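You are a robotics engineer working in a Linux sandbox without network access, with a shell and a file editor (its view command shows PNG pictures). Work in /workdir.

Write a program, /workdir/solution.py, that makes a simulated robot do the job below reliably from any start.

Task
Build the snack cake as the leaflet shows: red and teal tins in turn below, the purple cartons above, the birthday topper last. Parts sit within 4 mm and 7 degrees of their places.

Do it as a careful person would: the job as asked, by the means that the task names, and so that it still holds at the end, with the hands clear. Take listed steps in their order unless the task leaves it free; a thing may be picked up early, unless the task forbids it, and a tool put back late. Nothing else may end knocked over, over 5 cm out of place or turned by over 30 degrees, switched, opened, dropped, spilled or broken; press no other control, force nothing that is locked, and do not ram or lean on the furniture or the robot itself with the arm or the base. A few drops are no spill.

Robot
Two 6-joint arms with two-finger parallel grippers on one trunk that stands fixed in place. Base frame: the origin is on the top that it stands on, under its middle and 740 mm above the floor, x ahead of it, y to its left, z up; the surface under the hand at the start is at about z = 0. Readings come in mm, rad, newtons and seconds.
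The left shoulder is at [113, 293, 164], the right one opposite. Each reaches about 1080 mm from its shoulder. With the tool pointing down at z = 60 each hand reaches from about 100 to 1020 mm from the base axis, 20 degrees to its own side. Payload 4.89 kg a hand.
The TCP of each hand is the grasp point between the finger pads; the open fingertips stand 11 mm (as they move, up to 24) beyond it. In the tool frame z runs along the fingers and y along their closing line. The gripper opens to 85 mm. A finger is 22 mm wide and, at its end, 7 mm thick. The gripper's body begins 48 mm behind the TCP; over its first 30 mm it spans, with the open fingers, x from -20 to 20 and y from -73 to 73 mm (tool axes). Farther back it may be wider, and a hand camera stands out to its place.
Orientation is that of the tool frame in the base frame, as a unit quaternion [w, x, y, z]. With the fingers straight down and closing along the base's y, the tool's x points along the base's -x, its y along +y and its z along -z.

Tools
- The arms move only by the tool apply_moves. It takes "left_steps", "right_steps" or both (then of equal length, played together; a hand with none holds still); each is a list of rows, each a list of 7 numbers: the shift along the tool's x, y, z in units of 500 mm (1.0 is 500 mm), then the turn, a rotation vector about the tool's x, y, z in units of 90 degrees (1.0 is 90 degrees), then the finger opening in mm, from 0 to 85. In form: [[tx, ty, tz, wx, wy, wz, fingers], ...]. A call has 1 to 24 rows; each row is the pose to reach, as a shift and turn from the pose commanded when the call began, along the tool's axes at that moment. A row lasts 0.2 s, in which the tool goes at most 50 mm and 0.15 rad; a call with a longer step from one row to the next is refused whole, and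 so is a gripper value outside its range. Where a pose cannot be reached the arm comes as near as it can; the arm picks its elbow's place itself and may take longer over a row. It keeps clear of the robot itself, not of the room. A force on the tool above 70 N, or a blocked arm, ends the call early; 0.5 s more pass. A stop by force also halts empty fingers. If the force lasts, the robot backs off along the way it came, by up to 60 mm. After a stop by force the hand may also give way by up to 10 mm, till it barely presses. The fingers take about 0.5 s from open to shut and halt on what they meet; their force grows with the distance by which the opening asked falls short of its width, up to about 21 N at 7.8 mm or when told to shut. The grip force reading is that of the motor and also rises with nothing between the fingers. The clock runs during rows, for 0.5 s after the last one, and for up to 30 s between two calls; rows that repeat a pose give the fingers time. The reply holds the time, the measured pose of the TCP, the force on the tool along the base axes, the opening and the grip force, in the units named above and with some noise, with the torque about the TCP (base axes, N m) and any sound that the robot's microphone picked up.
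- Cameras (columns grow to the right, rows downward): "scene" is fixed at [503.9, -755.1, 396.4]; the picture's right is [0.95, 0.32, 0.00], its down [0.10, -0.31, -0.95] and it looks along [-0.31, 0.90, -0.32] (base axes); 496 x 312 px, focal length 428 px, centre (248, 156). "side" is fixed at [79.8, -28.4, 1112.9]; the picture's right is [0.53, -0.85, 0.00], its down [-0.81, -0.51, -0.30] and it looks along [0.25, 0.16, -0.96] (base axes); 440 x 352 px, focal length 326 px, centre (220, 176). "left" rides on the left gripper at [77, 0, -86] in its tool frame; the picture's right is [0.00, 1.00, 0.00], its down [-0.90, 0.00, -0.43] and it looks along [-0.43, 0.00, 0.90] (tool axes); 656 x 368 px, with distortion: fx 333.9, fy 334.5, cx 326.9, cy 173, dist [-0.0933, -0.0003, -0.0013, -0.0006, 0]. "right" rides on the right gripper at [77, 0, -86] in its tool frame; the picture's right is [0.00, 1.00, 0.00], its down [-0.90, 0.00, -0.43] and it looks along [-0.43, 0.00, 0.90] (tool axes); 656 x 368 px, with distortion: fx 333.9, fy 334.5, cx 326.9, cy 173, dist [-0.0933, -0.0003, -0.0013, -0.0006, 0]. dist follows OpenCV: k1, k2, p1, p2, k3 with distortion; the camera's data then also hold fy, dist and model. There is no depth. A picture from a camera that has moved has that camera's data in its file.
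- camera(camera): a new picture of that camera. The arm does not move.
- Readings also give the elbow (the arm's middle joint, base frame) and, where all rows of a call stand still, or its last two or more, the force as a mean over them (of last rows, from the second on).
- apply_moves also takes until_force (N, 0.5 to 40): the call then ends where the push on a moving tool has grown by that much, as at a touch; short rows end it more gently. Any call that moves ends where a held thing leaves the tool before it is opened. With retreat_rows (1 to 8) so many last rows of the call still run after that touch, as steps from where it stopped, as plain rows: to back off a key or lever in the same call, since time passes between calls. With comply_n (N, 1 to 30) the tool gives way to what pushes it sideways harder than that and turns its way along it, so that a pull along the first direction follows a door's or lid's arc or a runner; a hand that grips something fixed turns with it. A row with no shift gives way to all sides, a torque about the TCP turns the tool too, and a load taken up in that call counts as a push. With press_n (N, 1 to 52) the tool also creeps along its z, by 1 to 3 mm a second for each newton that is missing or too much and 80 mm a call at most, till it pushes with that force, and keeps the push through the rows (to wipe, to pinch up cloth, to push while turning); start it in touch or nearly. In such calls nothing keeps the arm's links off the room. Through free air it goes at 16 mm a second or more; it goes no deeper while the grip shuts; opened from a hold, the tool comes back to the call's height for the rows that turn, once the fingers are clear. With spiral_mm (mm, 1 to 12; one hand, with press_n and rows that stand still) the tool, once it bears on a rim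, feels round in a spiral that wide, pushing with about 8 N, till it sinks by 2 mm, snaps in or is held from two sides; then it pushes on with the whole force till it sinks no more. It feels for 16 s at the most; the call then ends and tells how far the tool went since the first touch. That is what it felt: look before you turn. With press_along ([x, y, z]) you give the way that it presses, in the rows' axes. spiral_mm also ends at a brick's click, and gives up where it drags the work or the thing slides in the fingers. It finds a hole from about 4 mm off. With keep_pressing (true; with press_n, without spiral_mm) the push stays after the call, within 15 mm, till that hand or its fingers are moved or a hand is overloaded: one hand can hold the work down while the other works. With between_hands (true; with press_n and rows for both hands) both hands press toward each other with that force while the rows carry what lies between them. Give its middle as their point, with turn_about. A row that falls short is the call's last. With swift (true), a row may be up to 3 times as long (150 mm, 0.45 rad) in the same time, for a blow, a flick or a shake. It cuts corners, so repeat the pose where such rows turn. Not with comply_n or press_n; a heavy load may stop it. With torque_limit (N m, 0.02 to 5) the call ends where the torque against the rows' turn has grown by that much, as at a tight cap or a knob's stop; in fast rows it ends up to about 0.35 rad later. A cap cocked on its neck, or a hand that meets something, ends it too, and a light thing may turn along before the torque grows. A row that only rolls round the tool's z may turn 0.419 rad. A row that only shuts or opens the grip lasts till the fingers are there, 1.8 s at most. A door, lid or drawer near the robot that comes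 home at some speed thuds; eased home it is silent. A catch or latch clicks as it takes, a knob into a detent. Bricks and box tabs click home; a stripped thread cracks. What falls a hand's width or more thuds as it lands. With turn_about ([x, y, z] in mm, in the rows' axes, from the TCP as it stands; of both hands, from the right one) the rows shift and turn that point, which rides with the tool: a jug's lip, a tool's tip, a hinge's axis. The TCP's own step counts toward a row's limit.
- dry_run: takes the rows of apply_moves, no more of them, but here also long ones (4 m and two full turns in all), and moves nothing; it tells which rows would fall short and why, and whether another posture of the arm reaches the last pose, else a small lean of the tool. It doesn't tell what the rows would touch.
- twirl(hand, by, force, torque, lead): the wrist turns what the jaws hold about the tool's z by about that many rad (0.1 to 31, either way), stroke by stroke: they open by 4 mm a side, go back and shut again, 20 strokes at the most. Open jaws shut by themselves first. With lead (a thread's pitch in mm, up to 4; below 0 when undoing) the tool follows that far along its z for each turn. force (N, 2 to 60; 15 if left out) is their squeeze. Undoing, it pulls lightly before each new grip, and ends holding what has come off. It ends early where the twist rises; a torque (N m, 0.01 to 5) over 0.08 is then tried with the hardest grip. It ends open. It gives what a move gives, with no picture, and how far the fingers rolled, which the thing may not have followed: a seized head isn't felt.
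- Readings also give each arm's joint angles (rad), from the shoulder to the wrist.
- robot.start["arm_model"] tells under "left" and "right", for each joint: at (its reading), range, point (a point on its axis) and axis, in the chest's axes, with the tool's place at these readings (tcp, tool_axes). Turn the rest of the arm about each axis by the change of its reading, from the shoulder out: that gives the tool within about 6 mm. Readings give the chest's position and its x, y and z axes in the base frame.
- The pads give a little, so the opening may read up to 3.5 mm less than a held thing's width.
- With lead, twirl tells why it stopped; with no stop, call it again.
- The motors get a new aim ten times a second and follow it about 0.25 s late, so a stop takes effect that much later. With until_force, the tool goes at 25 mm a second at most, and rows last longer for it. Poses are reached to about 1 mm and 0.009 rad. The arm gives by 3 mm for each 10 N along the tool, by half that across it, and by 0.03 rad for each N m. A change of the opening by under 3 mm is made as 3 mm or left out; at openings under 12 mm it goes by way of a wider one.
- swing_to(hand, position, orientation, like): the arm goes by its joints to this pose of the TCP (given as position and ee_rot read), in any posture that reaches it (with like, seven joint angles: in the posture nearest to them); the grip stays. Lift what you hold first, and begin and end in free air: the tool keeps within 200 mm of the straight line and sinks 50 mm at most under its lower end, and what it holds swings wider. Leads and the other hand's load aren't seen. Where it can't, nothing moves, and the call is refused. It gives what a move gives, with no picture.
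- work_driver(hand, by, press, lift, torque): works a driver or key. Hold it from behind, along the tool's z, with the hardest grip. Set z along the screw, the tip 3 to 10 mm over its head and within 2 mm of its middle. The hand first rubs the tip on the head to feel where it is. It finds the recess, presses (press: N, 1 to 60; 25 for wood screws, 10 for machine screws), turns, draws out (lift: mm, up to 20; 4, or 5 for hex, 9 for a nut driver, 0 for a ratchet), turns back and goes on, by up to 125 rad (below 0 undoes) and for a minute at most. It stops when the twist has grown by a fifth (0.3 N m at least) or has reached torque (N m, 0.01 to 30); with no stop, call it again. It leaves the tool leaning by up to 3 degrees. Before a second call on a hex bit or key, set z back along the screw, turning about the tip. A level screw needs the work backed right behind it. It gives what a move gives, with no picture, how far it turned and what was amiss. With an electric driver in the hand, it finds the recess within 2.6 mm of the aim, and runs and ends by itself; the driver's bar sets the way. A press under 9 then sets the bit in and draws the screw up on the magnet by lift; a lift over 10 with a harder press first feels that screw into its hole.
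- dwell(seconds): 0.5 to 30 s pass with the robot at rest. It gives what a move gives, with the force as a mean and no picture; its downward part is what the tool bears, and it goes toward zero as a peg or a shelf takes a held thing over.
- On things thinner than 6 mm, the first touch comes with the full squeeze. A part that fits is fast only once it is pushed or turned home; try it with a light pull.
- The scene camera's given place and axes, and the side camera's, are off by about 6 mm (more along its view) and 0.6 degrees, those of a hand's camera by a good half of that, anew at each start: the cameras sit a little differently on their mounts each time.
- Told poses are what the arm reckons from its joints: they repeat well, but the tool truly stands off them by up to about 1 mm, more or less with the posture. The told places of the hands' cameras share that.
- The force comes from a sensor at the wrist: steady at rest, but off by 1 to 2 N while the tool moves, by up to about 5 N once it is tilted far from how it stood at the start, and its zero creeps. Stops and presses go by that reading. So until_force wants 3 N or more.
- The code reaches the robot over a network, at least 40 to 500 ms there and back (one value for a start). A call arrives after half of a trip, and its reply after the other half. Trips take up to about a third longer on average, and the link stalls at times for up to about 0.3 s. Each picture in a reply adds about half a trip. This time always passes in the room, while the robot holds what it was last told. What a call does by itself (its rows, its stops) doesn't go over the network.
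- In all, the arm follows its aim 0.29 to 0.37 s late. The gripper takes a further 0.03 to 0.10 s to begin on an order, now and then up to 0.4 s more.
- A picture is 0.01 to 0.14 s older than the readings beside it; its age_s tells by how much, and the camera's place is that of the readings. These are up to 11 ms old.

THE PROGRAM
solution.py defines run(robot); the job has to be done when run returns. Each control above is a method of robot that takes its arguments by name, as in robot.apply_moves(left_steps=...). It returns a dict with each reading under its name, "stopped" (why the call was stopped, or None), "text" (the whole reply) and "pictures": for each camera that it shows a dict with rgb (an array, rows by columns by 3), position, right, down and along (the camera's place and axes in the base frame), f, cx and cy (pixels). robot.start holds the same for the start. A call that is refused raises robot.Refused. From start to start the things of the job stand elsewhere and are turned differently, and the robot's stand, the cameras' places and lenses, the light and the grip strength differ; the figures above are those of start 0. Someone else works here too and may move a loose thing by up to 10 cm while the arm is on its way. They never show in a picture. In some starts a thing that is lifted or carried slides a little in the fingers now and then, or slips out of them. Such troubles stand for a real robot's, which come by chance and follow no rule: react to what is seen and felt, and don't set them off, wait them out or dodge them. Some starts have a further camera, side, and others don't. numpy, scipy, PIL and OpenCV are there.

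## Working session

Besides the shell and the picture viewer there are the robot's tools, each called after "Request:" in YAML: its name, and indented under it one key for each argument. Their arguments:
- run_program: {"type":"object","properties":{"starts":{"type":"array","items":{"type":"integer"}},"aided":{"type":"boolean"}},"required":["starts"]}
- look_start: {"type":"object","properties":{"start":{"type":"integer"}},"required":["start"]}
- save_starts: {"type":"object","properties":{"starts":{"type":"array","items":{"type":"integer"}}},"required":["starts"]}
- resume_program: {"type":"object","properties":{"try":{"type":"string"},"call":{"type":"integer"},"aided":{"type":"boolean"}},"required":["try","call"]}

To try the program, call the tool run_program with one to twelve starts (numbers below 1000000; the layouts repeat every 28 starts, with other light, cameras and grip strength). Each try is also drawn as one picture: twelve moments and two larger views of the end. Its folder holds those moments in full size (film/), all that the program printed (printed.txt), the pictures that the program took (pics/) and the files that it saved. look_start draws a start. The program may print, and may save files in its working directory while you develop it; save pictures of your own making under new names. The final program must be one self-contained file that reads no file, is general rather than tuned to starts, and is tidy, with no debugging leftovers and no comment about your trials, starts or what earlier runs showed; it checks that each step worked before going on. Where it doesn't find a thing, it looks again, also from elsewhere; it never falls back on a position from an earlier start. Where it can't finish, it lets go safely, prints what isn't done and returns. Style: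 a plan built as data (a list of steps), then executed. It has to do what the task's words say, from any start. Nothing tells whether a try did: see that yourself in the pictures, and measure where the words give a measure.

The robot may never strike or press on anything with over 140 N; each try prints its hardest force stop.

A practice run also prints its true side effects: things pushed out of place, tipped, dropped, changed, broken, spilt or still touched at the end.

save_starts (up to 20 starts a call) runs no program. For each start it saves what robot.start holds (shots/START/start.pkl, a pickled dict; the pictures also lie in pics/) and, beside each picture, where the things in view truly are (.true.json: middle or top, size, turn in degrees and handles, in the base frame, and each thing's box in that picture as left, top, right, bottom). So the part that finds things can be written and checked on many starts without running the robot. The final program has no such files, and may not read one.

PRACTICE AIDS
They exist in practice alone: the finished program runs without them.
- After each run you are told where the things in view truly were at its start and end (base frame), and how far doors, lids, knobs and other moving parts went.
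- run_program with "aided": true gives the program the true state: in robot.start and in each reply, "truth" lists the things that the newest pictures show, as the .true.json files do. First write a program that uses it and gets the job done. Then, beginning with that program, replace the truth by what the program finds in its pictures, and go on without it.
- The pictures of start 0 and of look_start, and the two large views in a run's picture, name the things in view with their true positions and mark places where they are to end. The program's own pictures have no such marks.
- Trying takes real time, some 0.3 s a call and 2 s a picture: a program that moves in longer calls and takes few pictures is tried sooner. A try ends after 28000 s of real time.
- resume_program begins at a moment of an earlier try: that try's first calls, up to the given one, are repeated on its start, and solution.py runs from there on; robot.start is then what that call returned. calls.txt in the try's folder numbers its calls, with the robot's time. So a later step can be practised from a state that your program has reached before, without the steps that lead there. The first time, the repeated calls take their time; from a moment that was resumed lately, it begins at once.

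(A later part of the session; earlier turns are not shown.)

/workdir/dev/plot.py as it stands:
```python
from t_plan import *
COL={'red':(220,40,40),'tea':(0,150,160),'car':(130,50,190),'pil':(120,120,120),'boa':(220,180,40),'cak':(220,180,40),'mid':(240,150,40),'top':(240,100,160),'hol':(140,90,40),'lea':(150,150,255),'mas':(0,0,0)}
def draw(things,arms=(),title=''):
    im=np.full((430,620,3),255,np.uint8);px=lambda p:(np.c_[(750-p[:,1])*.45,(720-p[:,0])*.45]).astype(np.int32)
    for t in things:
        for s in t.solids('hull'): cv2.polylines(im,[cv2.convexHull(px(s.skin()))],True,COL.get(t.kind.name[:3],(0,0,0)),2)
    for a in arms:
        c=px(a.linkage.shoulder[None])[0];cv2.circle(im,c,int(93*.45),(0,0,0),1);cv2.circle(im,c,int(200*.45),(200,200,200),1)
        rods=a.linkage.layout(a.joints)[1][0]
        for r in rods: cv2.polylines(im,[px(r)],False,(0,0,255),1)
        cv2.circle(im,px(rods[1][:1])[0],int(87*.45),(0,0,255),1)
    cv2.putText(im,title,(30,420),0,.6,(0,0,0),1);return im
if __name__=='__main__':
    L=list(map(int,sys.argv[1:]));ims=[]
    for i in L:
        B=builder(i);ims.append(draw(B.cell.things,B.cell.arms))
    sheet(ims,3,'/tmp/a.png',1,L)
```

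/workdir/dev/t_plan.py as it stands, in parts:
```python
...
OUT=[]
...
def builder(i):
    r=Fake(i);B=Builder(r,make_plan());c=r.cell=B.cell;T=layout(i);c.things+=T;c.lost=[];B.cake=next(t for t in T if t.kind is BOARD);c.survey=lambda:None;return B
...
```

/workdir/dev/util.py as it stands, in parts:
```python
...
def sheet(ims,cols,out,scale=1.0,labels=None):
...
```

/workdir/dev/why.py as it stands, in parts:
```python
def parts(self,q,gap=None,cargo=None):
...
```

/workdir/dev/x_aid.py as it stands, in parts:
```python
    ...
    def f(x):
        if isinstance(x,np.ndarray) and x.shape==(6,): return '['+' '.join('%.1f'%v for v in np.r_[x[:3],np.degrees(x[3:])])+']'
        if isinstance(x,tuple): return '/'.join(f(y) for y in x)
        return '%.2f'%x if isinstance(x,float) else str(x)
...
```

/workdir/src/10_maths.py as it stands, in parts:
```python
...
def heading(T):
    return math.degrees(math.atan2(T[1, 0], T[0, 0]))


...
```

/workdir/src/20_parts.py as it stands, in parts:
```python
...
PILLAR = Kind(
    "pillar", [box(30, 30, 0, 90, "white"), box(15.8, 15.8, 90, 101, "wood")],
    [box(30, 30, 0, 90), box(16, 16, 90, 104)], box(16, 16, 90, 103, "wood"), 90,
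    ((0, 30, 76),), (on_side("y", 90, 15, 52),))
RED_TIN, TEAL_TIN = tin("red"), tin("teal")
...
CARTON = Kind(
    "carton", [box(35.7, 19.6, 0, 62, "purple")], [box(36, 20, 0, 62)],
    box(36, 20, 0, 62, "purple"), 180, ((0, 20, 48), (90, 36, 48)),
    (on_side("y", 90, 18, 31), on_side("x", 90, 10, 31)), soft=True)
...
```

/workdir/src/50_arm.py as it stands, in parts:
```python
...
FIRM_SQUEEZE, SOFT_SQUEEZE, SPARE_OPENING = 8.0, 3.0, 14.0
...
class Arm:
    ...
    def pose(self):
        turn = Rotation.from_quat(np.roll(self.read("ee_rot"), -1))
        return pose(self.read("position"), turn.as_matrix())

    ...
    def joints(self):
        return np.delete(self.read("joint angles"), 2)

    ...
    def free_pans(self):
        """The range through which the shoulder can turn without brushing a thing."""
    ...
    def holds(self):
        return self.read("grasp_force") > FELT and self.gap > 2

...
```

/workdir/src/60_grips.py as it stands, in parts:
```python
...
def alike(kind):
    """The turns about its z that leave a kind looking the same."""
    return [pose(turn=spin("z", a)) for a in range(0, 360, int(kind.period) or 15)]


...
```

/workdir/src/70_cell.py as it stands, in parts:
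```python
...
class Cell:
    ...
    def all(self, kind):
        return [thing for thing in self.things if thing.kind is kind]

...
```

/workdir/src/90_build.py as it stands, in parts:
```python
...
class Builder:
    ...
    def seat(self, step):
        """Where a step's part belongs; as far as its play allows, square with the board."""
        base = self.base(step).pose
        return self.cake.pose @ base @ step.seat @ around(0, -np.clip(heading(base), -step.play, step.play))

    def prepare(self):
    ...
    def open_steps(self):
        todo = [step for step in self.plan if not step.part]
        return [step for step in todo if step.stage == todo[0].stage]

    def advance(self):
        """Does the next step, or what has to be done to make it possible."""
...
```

View /tmp/a.png

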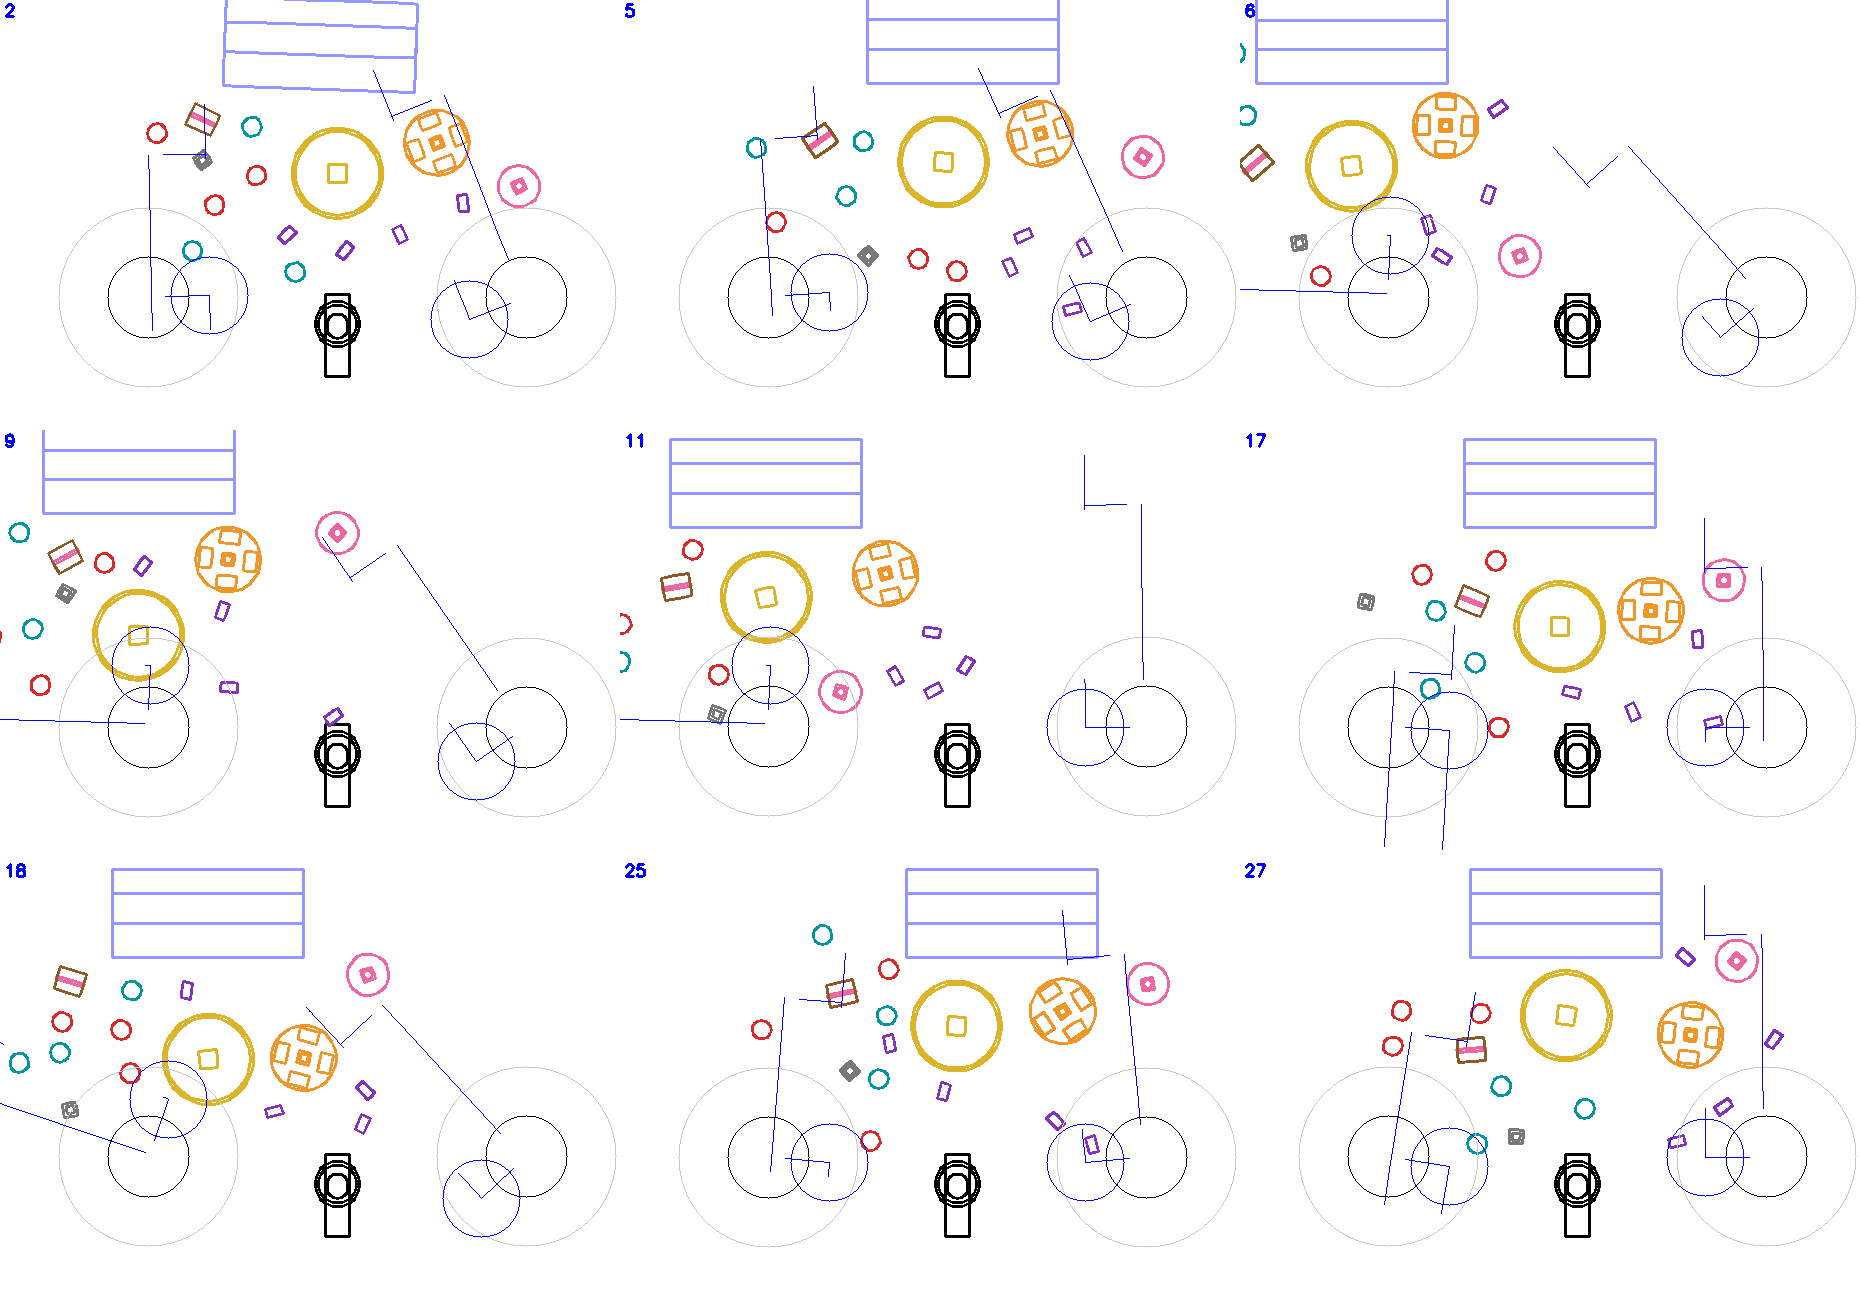

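```bash
cd /workdir/dev && cat > a.py <<'E'
from t_plan import *
from collections import Counter
def diag(i,kind,near):
    B=builder(i);c=B.cell;t=min(c.all(kind),key=lambda t:norm(t.pose[:2,3]-near));print('layout',i,kind.name,t.pose[:2,3],heading(t.pose))
    for arm in c.arms:
        o=arm.other;saved=o.solids;o.solids=lambda q:[]
        for tilt in range(0,90,15):
            R=[]
            for cost,tool,w in holds(kind,tilt):
                for a in alike(kind):
                    T=t.pose@a@tool;q=arm.linkage.joints(T)
                    if np.isnan(q).any(): continue
                    cc=parts(arm,q,w+SPARE_OPENING);k=min(cc,key=cc.get);R.append((round(cc[k]),k,round(np.degrees(q[0,0]))))
            R=sorted(set(R),reverse=True);print('  ',arm.side,np.degrees(arm.free_pans()).round(),tilt,R[:3])
        o.solids=saved
diag(25,CARTON,(140,-170));diag(5,CARTON,(90,-130));diag(17,CARTON,(130,-170));diag(11,PILLAR,(140,400));diag(2,TEAL_TIN,(215,195))
E
python a.py
```

```text
layout 25 carton [ 140. -218.] 43.99999999999999
   left [-516.  516.] 0 [(7, 'carton-4', 71)]
   left [-516.  516.] 15 [(7, 'carton-4', 76), (7, 'carton-4', 74), (7, 'carton-4', 69)]
   left [-516.  516.] 30 [(7, 'carton-4', 67), (7, 'carton-4', 60), (7, 'carton-4', 59)]
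   left [-516.  516.] 45 [(7, 'carton-4', 65), (7, 'carton-4', 54), (-55, 'other-3', 83)]
   left [-516.  516.] 60 [(7, 'carton-4', 65), (7, 'carton-4', 64), (7, 'carton-4', 50)]
   left [-516.  516.] 75 [(-75, 'mast foot-3', 84), (-77, 'mast foot-3', 84), (-78, 'mast foot-3', 85)]
   right [-516.  516.] 0 [(-7, 'self1-3', 30), (-11, 'self1-3', 30), (-15, 'self1-3', 30)]
   right [-516.  516.] 15 [(7, 'carton-4', 34), (6, 'foot-3', 50), (2, 'foot-3', 50)]
   right [-516.  516.] 30 [(7, 'carton-4', 65), (7, 'carton-4', 64), (7, 'carton-4', 36)]
   right [-516.  516.] 45 [(7, 'carton-4', 37), (1, 'mast-3', 73), (-2, 'mast-3', 74)]
   right [-516.  516.] 60 [(7, 'carton-4', 38), (-34, 'self1-4', -23), (-34, 'self1-4', -24)]
   right [-516.  516.] 75 [(7, 'carton-4', 38), (-38, 'self1-4', -27), (-40, 'self1-4', -26)]
layout 5 carton [ 126. -117.] 23.000000000000004
   left [-61. 516.] 0 [(7, 'carton-4', 69)]
   left [-61. 516.] 15 [(7, 'mast-3', 76), (7, 'carton-4', 69), (7, 'carton-4', 68)]
   left [-61. 516.] 30 [(7, 'carton-4', 68), (7, 'carton-4', 55), (7, 'carton-4', 54)]
   left [-61. 516.] 45 [(7, 'carton-4', 49), (6, 'carton-4', 49), (6, 'carton-4', 48)]
   left [-61. 516.] 60 [(6, 'self6-4', 90), (-3, 'carton-4', 45), (-3, 'carton-4', 44)]
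   left [-61. 516.] 75 [(-6, 'self6-4', 93), (-7, 'self6-4', 92), (-14, 'carton-4', 42)]
   right [-516.  516.] 0 [(7, 'carton-4', 52)]
   right [-516.  516.] 15 [(7, 'carton-4', 62), (7, 'carton-4', 60), (7, 'carton-4', 47)]
   right [-516.  516.] 30 [(7, 'carton-4', 69), (7, 'carton-4', 43), (-8, 'mast foot-4', 69)]
   right [-516.  516.] 45 [(7, 'carton-4', 40), (6, 'carton-4', 41), (6, 'carton-4', 40)]
   right [-516.  516.] 60 [(-3, 'carton-4', 39), (-5, 'carton-4', 39), (-14, 'self1-3', 89)]
   right [-516.  516.] 75 [(-14, 'carton-4', 38), (-15, 'carton-4', 38), (-47, 'mast foot-3', 78)]
layout 17 carton [  93. -123.] 22.0
   left [-13. 516.] 0 [(7, 'carton-4', 72)]
   left [-13. 516.] 15 [(7, 'carton-4', 72), (7, 'carton-4', 65), (-3, 'mast-3', 73)]
   left [-13. 516.] 30 [(7, 'carton-4', 71), (7, 'carton-4', 58), (-16, 'mast foot-4', 74)]
   left [-13. 516.] 45 [(7, 'carton-4', 71), (7, 'carton-4', 53), (7, 'carton-4', 52)]
   left [-13. 516.] 60 [(7, 'self6-4', 93), (7, 'other-3', 71), (7, 'carton-4', 48)]
   left [-13. 516.] 75 [(7, 'carton-4', 46), (7, 'carton-4', 45), (-6, 'mast-2', 95)]
   right [-516.  516.] 0 [(7, 'carton-4', 57)]
   right [-516.  516.] 15 [(7, 'self1-3', 66), (7, 'carton-4', 67), (7, 'carton-4', 66)]
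   right [-516.  516.] 30 [(7, 'carton-4', 46), (7, 'carton-4', 45), (-1, 'mast-3', 73)]
   right [-516.  516.] 45 [(7, 'carton-4', 43), (7, 'carton-4', 42), (-25, 'self1-3', 90)]
   right [-516.  516.] 60 [(7, 'carton-4', 41), (7, 'carton-4', 40), (-13, 'self1-3', 98)]
   right [-516.  516.] 75 [(7, 'carton-4', 40), (7, 'carton-4', 39), (-61, 'mast foot-3', 81)]
layout 11 pillar [ 88. 535.] -111.0
   left [-109.  162.] 0 []
   left [-109.  162.] 15 [(-59, 'self1-4', -120), (-61, 'self1-4', -121), (-62, 'self1-4', -121)]
   left [-109.  162.] 30 [(-10, 'self1-4', -105), (-10, 'foot-4', -105), (-11, 'self1-4', -106)]
   left [-109.  162.] 45 [(0, 'foot-4', -98), (-4, 'foot-4', -99), (-7, 'foot-4', -99)]
   left [-109.  162.] 60 [(1, 'foot-4', -95), (-4, 'foot-4', -95), (-8, 'foot-4', -95)]
   left [-109.  162.] 75 [(-10, 'teal tin-3', -93), (-11, 'teal tin-3', -93), (-13, 'teal tin-3', -94)]
   right [-516.  516.] 0 []
   right [-516.  516.] 15 [(-81, 'mast-1', 81), (-82, 'mast-1', 81), (-89, 'other-4', 81)]
   right [-516.  516.] 30 [(-88, 'other-3', 82), (-89, 'other-4', 82), (-91, 'other-3', 82)]
   right [-516.  516.] 45 [(-34, 'other-4', 69), (-36, 'other-4', 69), (-37, 'other-4', 69)]
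   right [-516.  516.] 60 [(-30, 'other-4', 66), (-33, 'other-4', 67), (-35, 'other-4', 67)]
   right [-516.  516.] 75 [(-103, 'mast-1', 84), (-104, 'mast-1', 84), (-105, 'mast-1', 84)]
layout 2 teal tin [162. 322.] -168.0
   left [-18. 516.] 0 []
   left [-18. 516.] 15 [(-23, 'self1-4', 0), (-24, 'self1-4', 0), (-25, 'self1-4', 0)]
   left [-18. 516.] 30 [(7, 'teal tin-4', 29), (7, 'teal tin-4', 23), (7, 'teal tin-4', 22)]
   left [-18. 516.] 45 [(7, 'teal tin-4', 37), (7, 'teal tin-4', 30), (7, 'teal tin-4', 29)]
   left [-18. 516.] 60 [(7, 'teal tin-4', 42), (7, 'teal tin-4', 34), (7, 'teal tin-4', 33)]
   left [-18. 516.] 75 [(2, 'red tin-4', 45), (0, 'red tin-4', 44), (-6, 'foot-4', 70)]
   right [-516.  516.] 0 [(1, 'other-4', 72), (-2, 'other-4', 72), (-3, 'other-4', 72)]
   right [-516.  516.] 15 [(7, 'teal tin-4', 69), (7, 'teal tin-4', 68), (7, 'teal tin-4', 67)]
   right [-516.  516.] 30 [(7, 'teal tin-4', 66), (7, 'teal tin-4', 64), (7, 'teal tin-4', 63)]
   right [-516.  516.] 45 [(7, 'teal tin-4', 63), (7, 'teal tin-4', 60), (7, 'teal tin-4', 58)]
   right [-516.  516.] 60 [(7, 'teal tin-4', 57), (7, 'teal tin-4', 56), (7, 'teal tin-4', 55)]
   right [-516.  516.] 75 [(-20, 'red tin-4', 53), (-24, 'red tin-4', 53), (-27, 'pillar-3', 55)]
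```

```bash
cd /workdir/dev && sed -i '$d' a.py && cat >> a.py <<'E'
diag(25,CARTON,(89,-299));diag(5,CARTON,(33,-254));diag(17,CARTON,(71,-301))
B=builder(11);print([a.linkage.shoulder for a in B.cell.arms],np.degrees(B.cell.arms[0].linkage.limits))
E
python a.py
```

```text
layout 25 carton [  87. -299.] 15.999999999999996
   left [-516.  516.] 0 [(-23, 'other-4', 77), (-31, 'other-4', 77)]
   left [-516.  516.] 15 [(-5, 'other-4', 77), (-6, 'other-4', 77), (-7, 'other-4', 77)]
   left [-516.  516.] 30 [(-5, 'other-4', 78), (-8, 'other-4', 78), (-10, 'other-4', 78)]
   left [-516.  516.] 45 [(-12, 'other-4', 62), (-13, 'other-4', 62), (-15, 'other-4', 63)]
   left [-516.  516.] 60 [(-10, 'other-4', 59), (-13, 'other-4', 59), (-15, 'other-4', 60)]
   left [-516.  516.] 75 [(-61, 'mast foot-3', 79), (-62, 'mast-1', 96), (-64, 'mast-1', 95)]
   right [-516.  516.] 0 []
   right [-516.  516.] 15 [(-49, 'room-1', 41), (-51, 'room-1', 40), (-53, 'room-1', 40)]
   right [-516.  516.] 30 [(-5, 'foot-4', 59), (-8, 'foot-4', 58), (-10, 'foot-4', 58)]
   right [-516.  516.] 45 [(-5, 'foot-4', 68), (-8, 'foot-4', 67), (-12, 'foot-4', 67)]
   right [-516.  516.] 60 [(-10, 'mast-3', 72), (-12, 'foot-4', 71), (-13, 'self1-4', 11)]
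   right [-516.  516.] 75 [(-11, 'carton-4', 11), (-12, 'foot-4', 11), (-14, 'foot-4', 11)]
layout 5 carton [  33. -256.] -78.0
   left [-61. 516.] 0 [(7, 'carton-4', 81), (-1, 'other-4', 81), (-3, 'other-4', 81)]
   left [-61. 516.] 15 [(7, 'carton-4', 81), (0, 'other-4', 75), (-1, 'other-4', 86)]
   left [-61. 516.] 30 [(3, 'other-4', 70), (1, 'other-4', 70), (0, 'other-4', 91)]
   left [-61. 516.] 45 [(6, 'other-4', 65), (5, 'other-4', 65), (4, 'other-4', 66)]
   left [-61. 516.] 60 [(7, 'carton-4', 62), (7, 'carton-4', 61), (6, 'other-4', 62)]
   left [-61. 516.] 75 [(-61, 'mast-2', 100), (-63, 'mast-2', 100), (-66, 'mast-2', 100)]
   right [-516.  516.] 0 [(-67, 'room-1', 45), (-68, 'self1-4', 45), (-69, 'self1-4', 45)]
   right [-516.  516.] 15 [(7, 'carton-4', 65), (5, 'foot-3', 64), (1, 'self1-4', 65)]
   right [-516.  516.] 30 [(7, 'carton-4', 73), (-55, 'self1-4', 24), (-56, 'self1-4', 24)]
   right [-516.  516.] 45 [(-16, 'mast-3', 78), (-19, 'mast-3', 78), (-22, 'mast-3', 78)]
   right [-516.  516.] 60 [(1, 'self1-3', 125), (-5, 'self1-3', 124), (-11, 'self1-3', 123)]
   right [-516.  516.] 75 [(-3, 'self6-4', 130), (-4, 'self6-4', 129), (-5, 'self6-4', 128)]
layout 17 carton [  70. -302.] 105.00000000000001
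   left [-13. 516.] 0 [(-33, 'other-4', 79), (-42, 'other-4', 79)]
   left [-13. 516.] 15 [(-6, 'other-4', 79), (-7, 'other-4', 79), (-8, 'other-4', 79)]
   left [-13. 516.] 30 [(-6, 'other-4', 79), (-9, 'other-4', 79), (-11, 'other-4', 79)]
   left [-13. 516.] 45 [(-25, 'other-4', 64), (-28, 'other-4', 64), (-29, 'mast-3', 80)]
   left [-13. 516.] 60 [(-24, 'other-4', 60), (-25, 'other-4', 61), (-27, 'other-4', 61)]
   left [-13. 516.] 75 [(-55, 'mast-1', 97), (-57, 'mast-1', 97), (-58, 'mast-1', 96)]
   right [-516.  516.] 0 []
   right [-516.  516.] 15 [(-48, 'self1-4', 44), (-48, 'room-1', 44), (-50, 'self1-4', 45)]
   right [-516.  516.] 30 [(-6, 'foot-4', 62), (-9, 'foot-4', 62), (-11, 'foot-4', 61)]
   right [-516.  516.] 45 [(-6, 'foot-4', 70), (-10, 'foot-4', 70), (-13, 'foot-4', 69)]
   right [-516.  516.] 60 [(-14, 'foot-4', 74), (-15, 'mast-3', 74), (-19, 'mast-3', 75)]
   right [-516.  516.] 75 [(-22, 'foot-4', 10), (-25, 'foot-4', 10), (-26, 'foot-4', 10)]
[array([ 60.2, 420. , 163.9]), array([  60.2, -420. ,  163.9])] [[-167.71  167.71]
 [ -92.71  109.71]
 [   4.29  161.71]
 [ -63.71  270.71]
 [-167.71  167.71]
 [-172.71  172.71]]
```

```bash
cd /workdir/dev && cat > a.py <<'E'
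from plot import *
import traceback
def go(i):
    B=builder(i);B.prepare()
    for n in range(20):
        try: B.advance()
        except Trouble as e:
            print(i,*OUT,[f'{f.name}:{f.lineno}' for f in traceback.extract_tb(e.__traceback__)][1:],e);break
    OUT.clear();return B
ims=[]
for i in map(int,sys.argv[1:]):
    B=go(i);c=B.cell;ims.append(draw(c.things,c.arms));st=B.open_steps()
    for a in c.arms: print(' ',a.side,np.degrees(a.free_pans()).round(),np.degrees(a.joints).round(),a.aim[:3,3],a.load and a.load.kind.name,why(a,a.aim))
    for s in st[:2]:
        S=B.seat(s);print('  seat',s.kind.name,S[:3,3],[t.pose[:2,3] for t in c.all(s.kind)])
        for arm in c.arms:
            o=arm.other;saved=o.solids;o.solids=lambda q:[]
            for tilt in range(0,75,15):
                R=[]
                for cost,tool,w in holds(s.kind,tilt):
                    for a in alike(s.kind):
                        q=arm.linkage.joints(S@a@tool)
                        if np.isnan(q).any(): continue
                        cc=parts(arm,q,w+SPARE_OPENING);k=min(cc,key=cc.get);R.append((round(cc[k]),k,round(np.degrees(q[0,0]))))
                print('    ',arm.side,tilt,sorted(set(R),reverse=True)[:2])
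            o.solids=saved
        break
sheet(ims,3,'/tmp/a.png',1,sys.argv[1:])
E
OMP_NUM_THREADS=1 python a.py 6 9 18
```

```text
6 pilL0/4 redL0/3 teaL0/3 teaL0/3 redL0/3 redL30/12 teaL0/4 ['advance:290', 'insert:214', 'go:236', 'route:183'] the left arm can't reach
  left [-123.  516.] [-54. -42. 135.  94.  90.  42.] [290.76 511.76 213.59] teal tin carton-0:16
  right [-516.  516.] [  2.  -1.  94.  92.  90. -16.] [ 535.43 -265.49  330.  ] None room-1:17
  seat teal tin [295.99 462.03  16.  ] [array([290.76, 511.76])]
     left 0 [(8, 'cake-4', -44), (6, 'self1-4', -44)]
     left 15 [(6, 'cake-4', -27), (6, 'cake-4', -28)]
     left 30 [(7, 'cake-4', -14), (6, 'cake-4', -12)]
     left 45 [(5, 'cake-4', -6), (4, 'cake-4', -6)]
     left 60 [(0, 'cake-4', -5), (-2, 'cake-4', 0)]
     right 0 []
     right 15 [(3, 'teal tin-4', 69), (3, 'teal tin-4', 68)]
     right 30 [(7, 'cake-4', 59), (6, 'cake-4', 67)]
     right 45 [(6, 'cake-4', 70), (6, 'cake-4', 67)]
     right 60 [(0, 'cake-4', 52), (-2, 'cake-4', 53)]
9 pilL15/7 redL15/7 teaL0/4 teaL0/3 redL0/4 teaL30/11 ['advance:286', 'choose:112'] no arm can bring the red tin to its place
  left [-49. 516.] [-11. -15. 131.  86.  95.  -9.] [288.79 348.42 145.  ] None cake-4:17
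  right [-516.  516.] [  2.  -1.  94.  92.  90. -16.] [ 535.43 -265.49  330.  ] None room-1:17
  seat red tin [204.53 474.97  16.  ] [array([153., 660.])]
     left 0 [(-56, 'mast-2', -81), (-57, 'self1-4', -81)]
     left 15 [(-13, 'cake-0', -57), (-14, 'self1-4', -53)]
     left 30 [(6, 'cake-4', -41), (5, 'foot-4', -23)]
     left 45 [(2, 'cake-4', -34), (1, 'self6-4', -8)]
     left 60 [(-8, 'cake-4', -39), (-9, 'cake-4', 6)]
     right 0 []
     right 15 [(4, 'cake-4', 68), (3, 'cake-4', 69)]
     right 30 [(5, 'other-4', 66), (4, 'other-4', 66)]
     right 45 [(2, 'cake-4', 62), (0, 'cake-4', 61)]
     right 60 [(-9, 'cake-4', 62), (-10, 'other-4', 63)]
18 pilL15/7 teaL0/3 redL0/3 redL0/3 teaL0/4 ['advance:290', 'insert:214', 'go:236', 'route:183'] the left arm can't reach
  left [-89. 516.] [  9. -37. 134.  97.  90.  15.] [271.71 252.26 213.59] teal tin mast-1:28
  right [-516.  516.] [  2.  -1.  94.  92.  90. -16.] [ 535.63 -265.49  330.  ] None room-1:17
  seat teal tin [269.89 354.63  16.  ] [array([430., 457.]), array([271.71, 252.26])]
     left 0 [(14, 'self1-4', -20), (13, 'self1-4', -20)]
     left 15 [(22, 'cake-4', -4), (20, 'cake-4', -4)]
     left 30 [(13, 'cake-4', 7), (12, 'cake-4', 6)]
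     left 45 [(4, 'cake-4', -13), (3, 'self1-4', -46)]
     left 60 [(1, 'self1-4', -48), (1, 'self1-4', -49)]
     right 0 [(27, 'cake-4', 65), (26, 'cake-4', 65)]
     right 15 [(16, 'mast-1', 70), (16, 'cake-4', 70)]
     right 30 [(6, 'cake-4', 60), (6, 'cake-4', 59)]
     right 45 [(4, 'cake-4', 55), (3, 'cake-4', 55)]
     right 60 [(1, 'cake-4', 51), (-4, 'cake-4', 51)]
```

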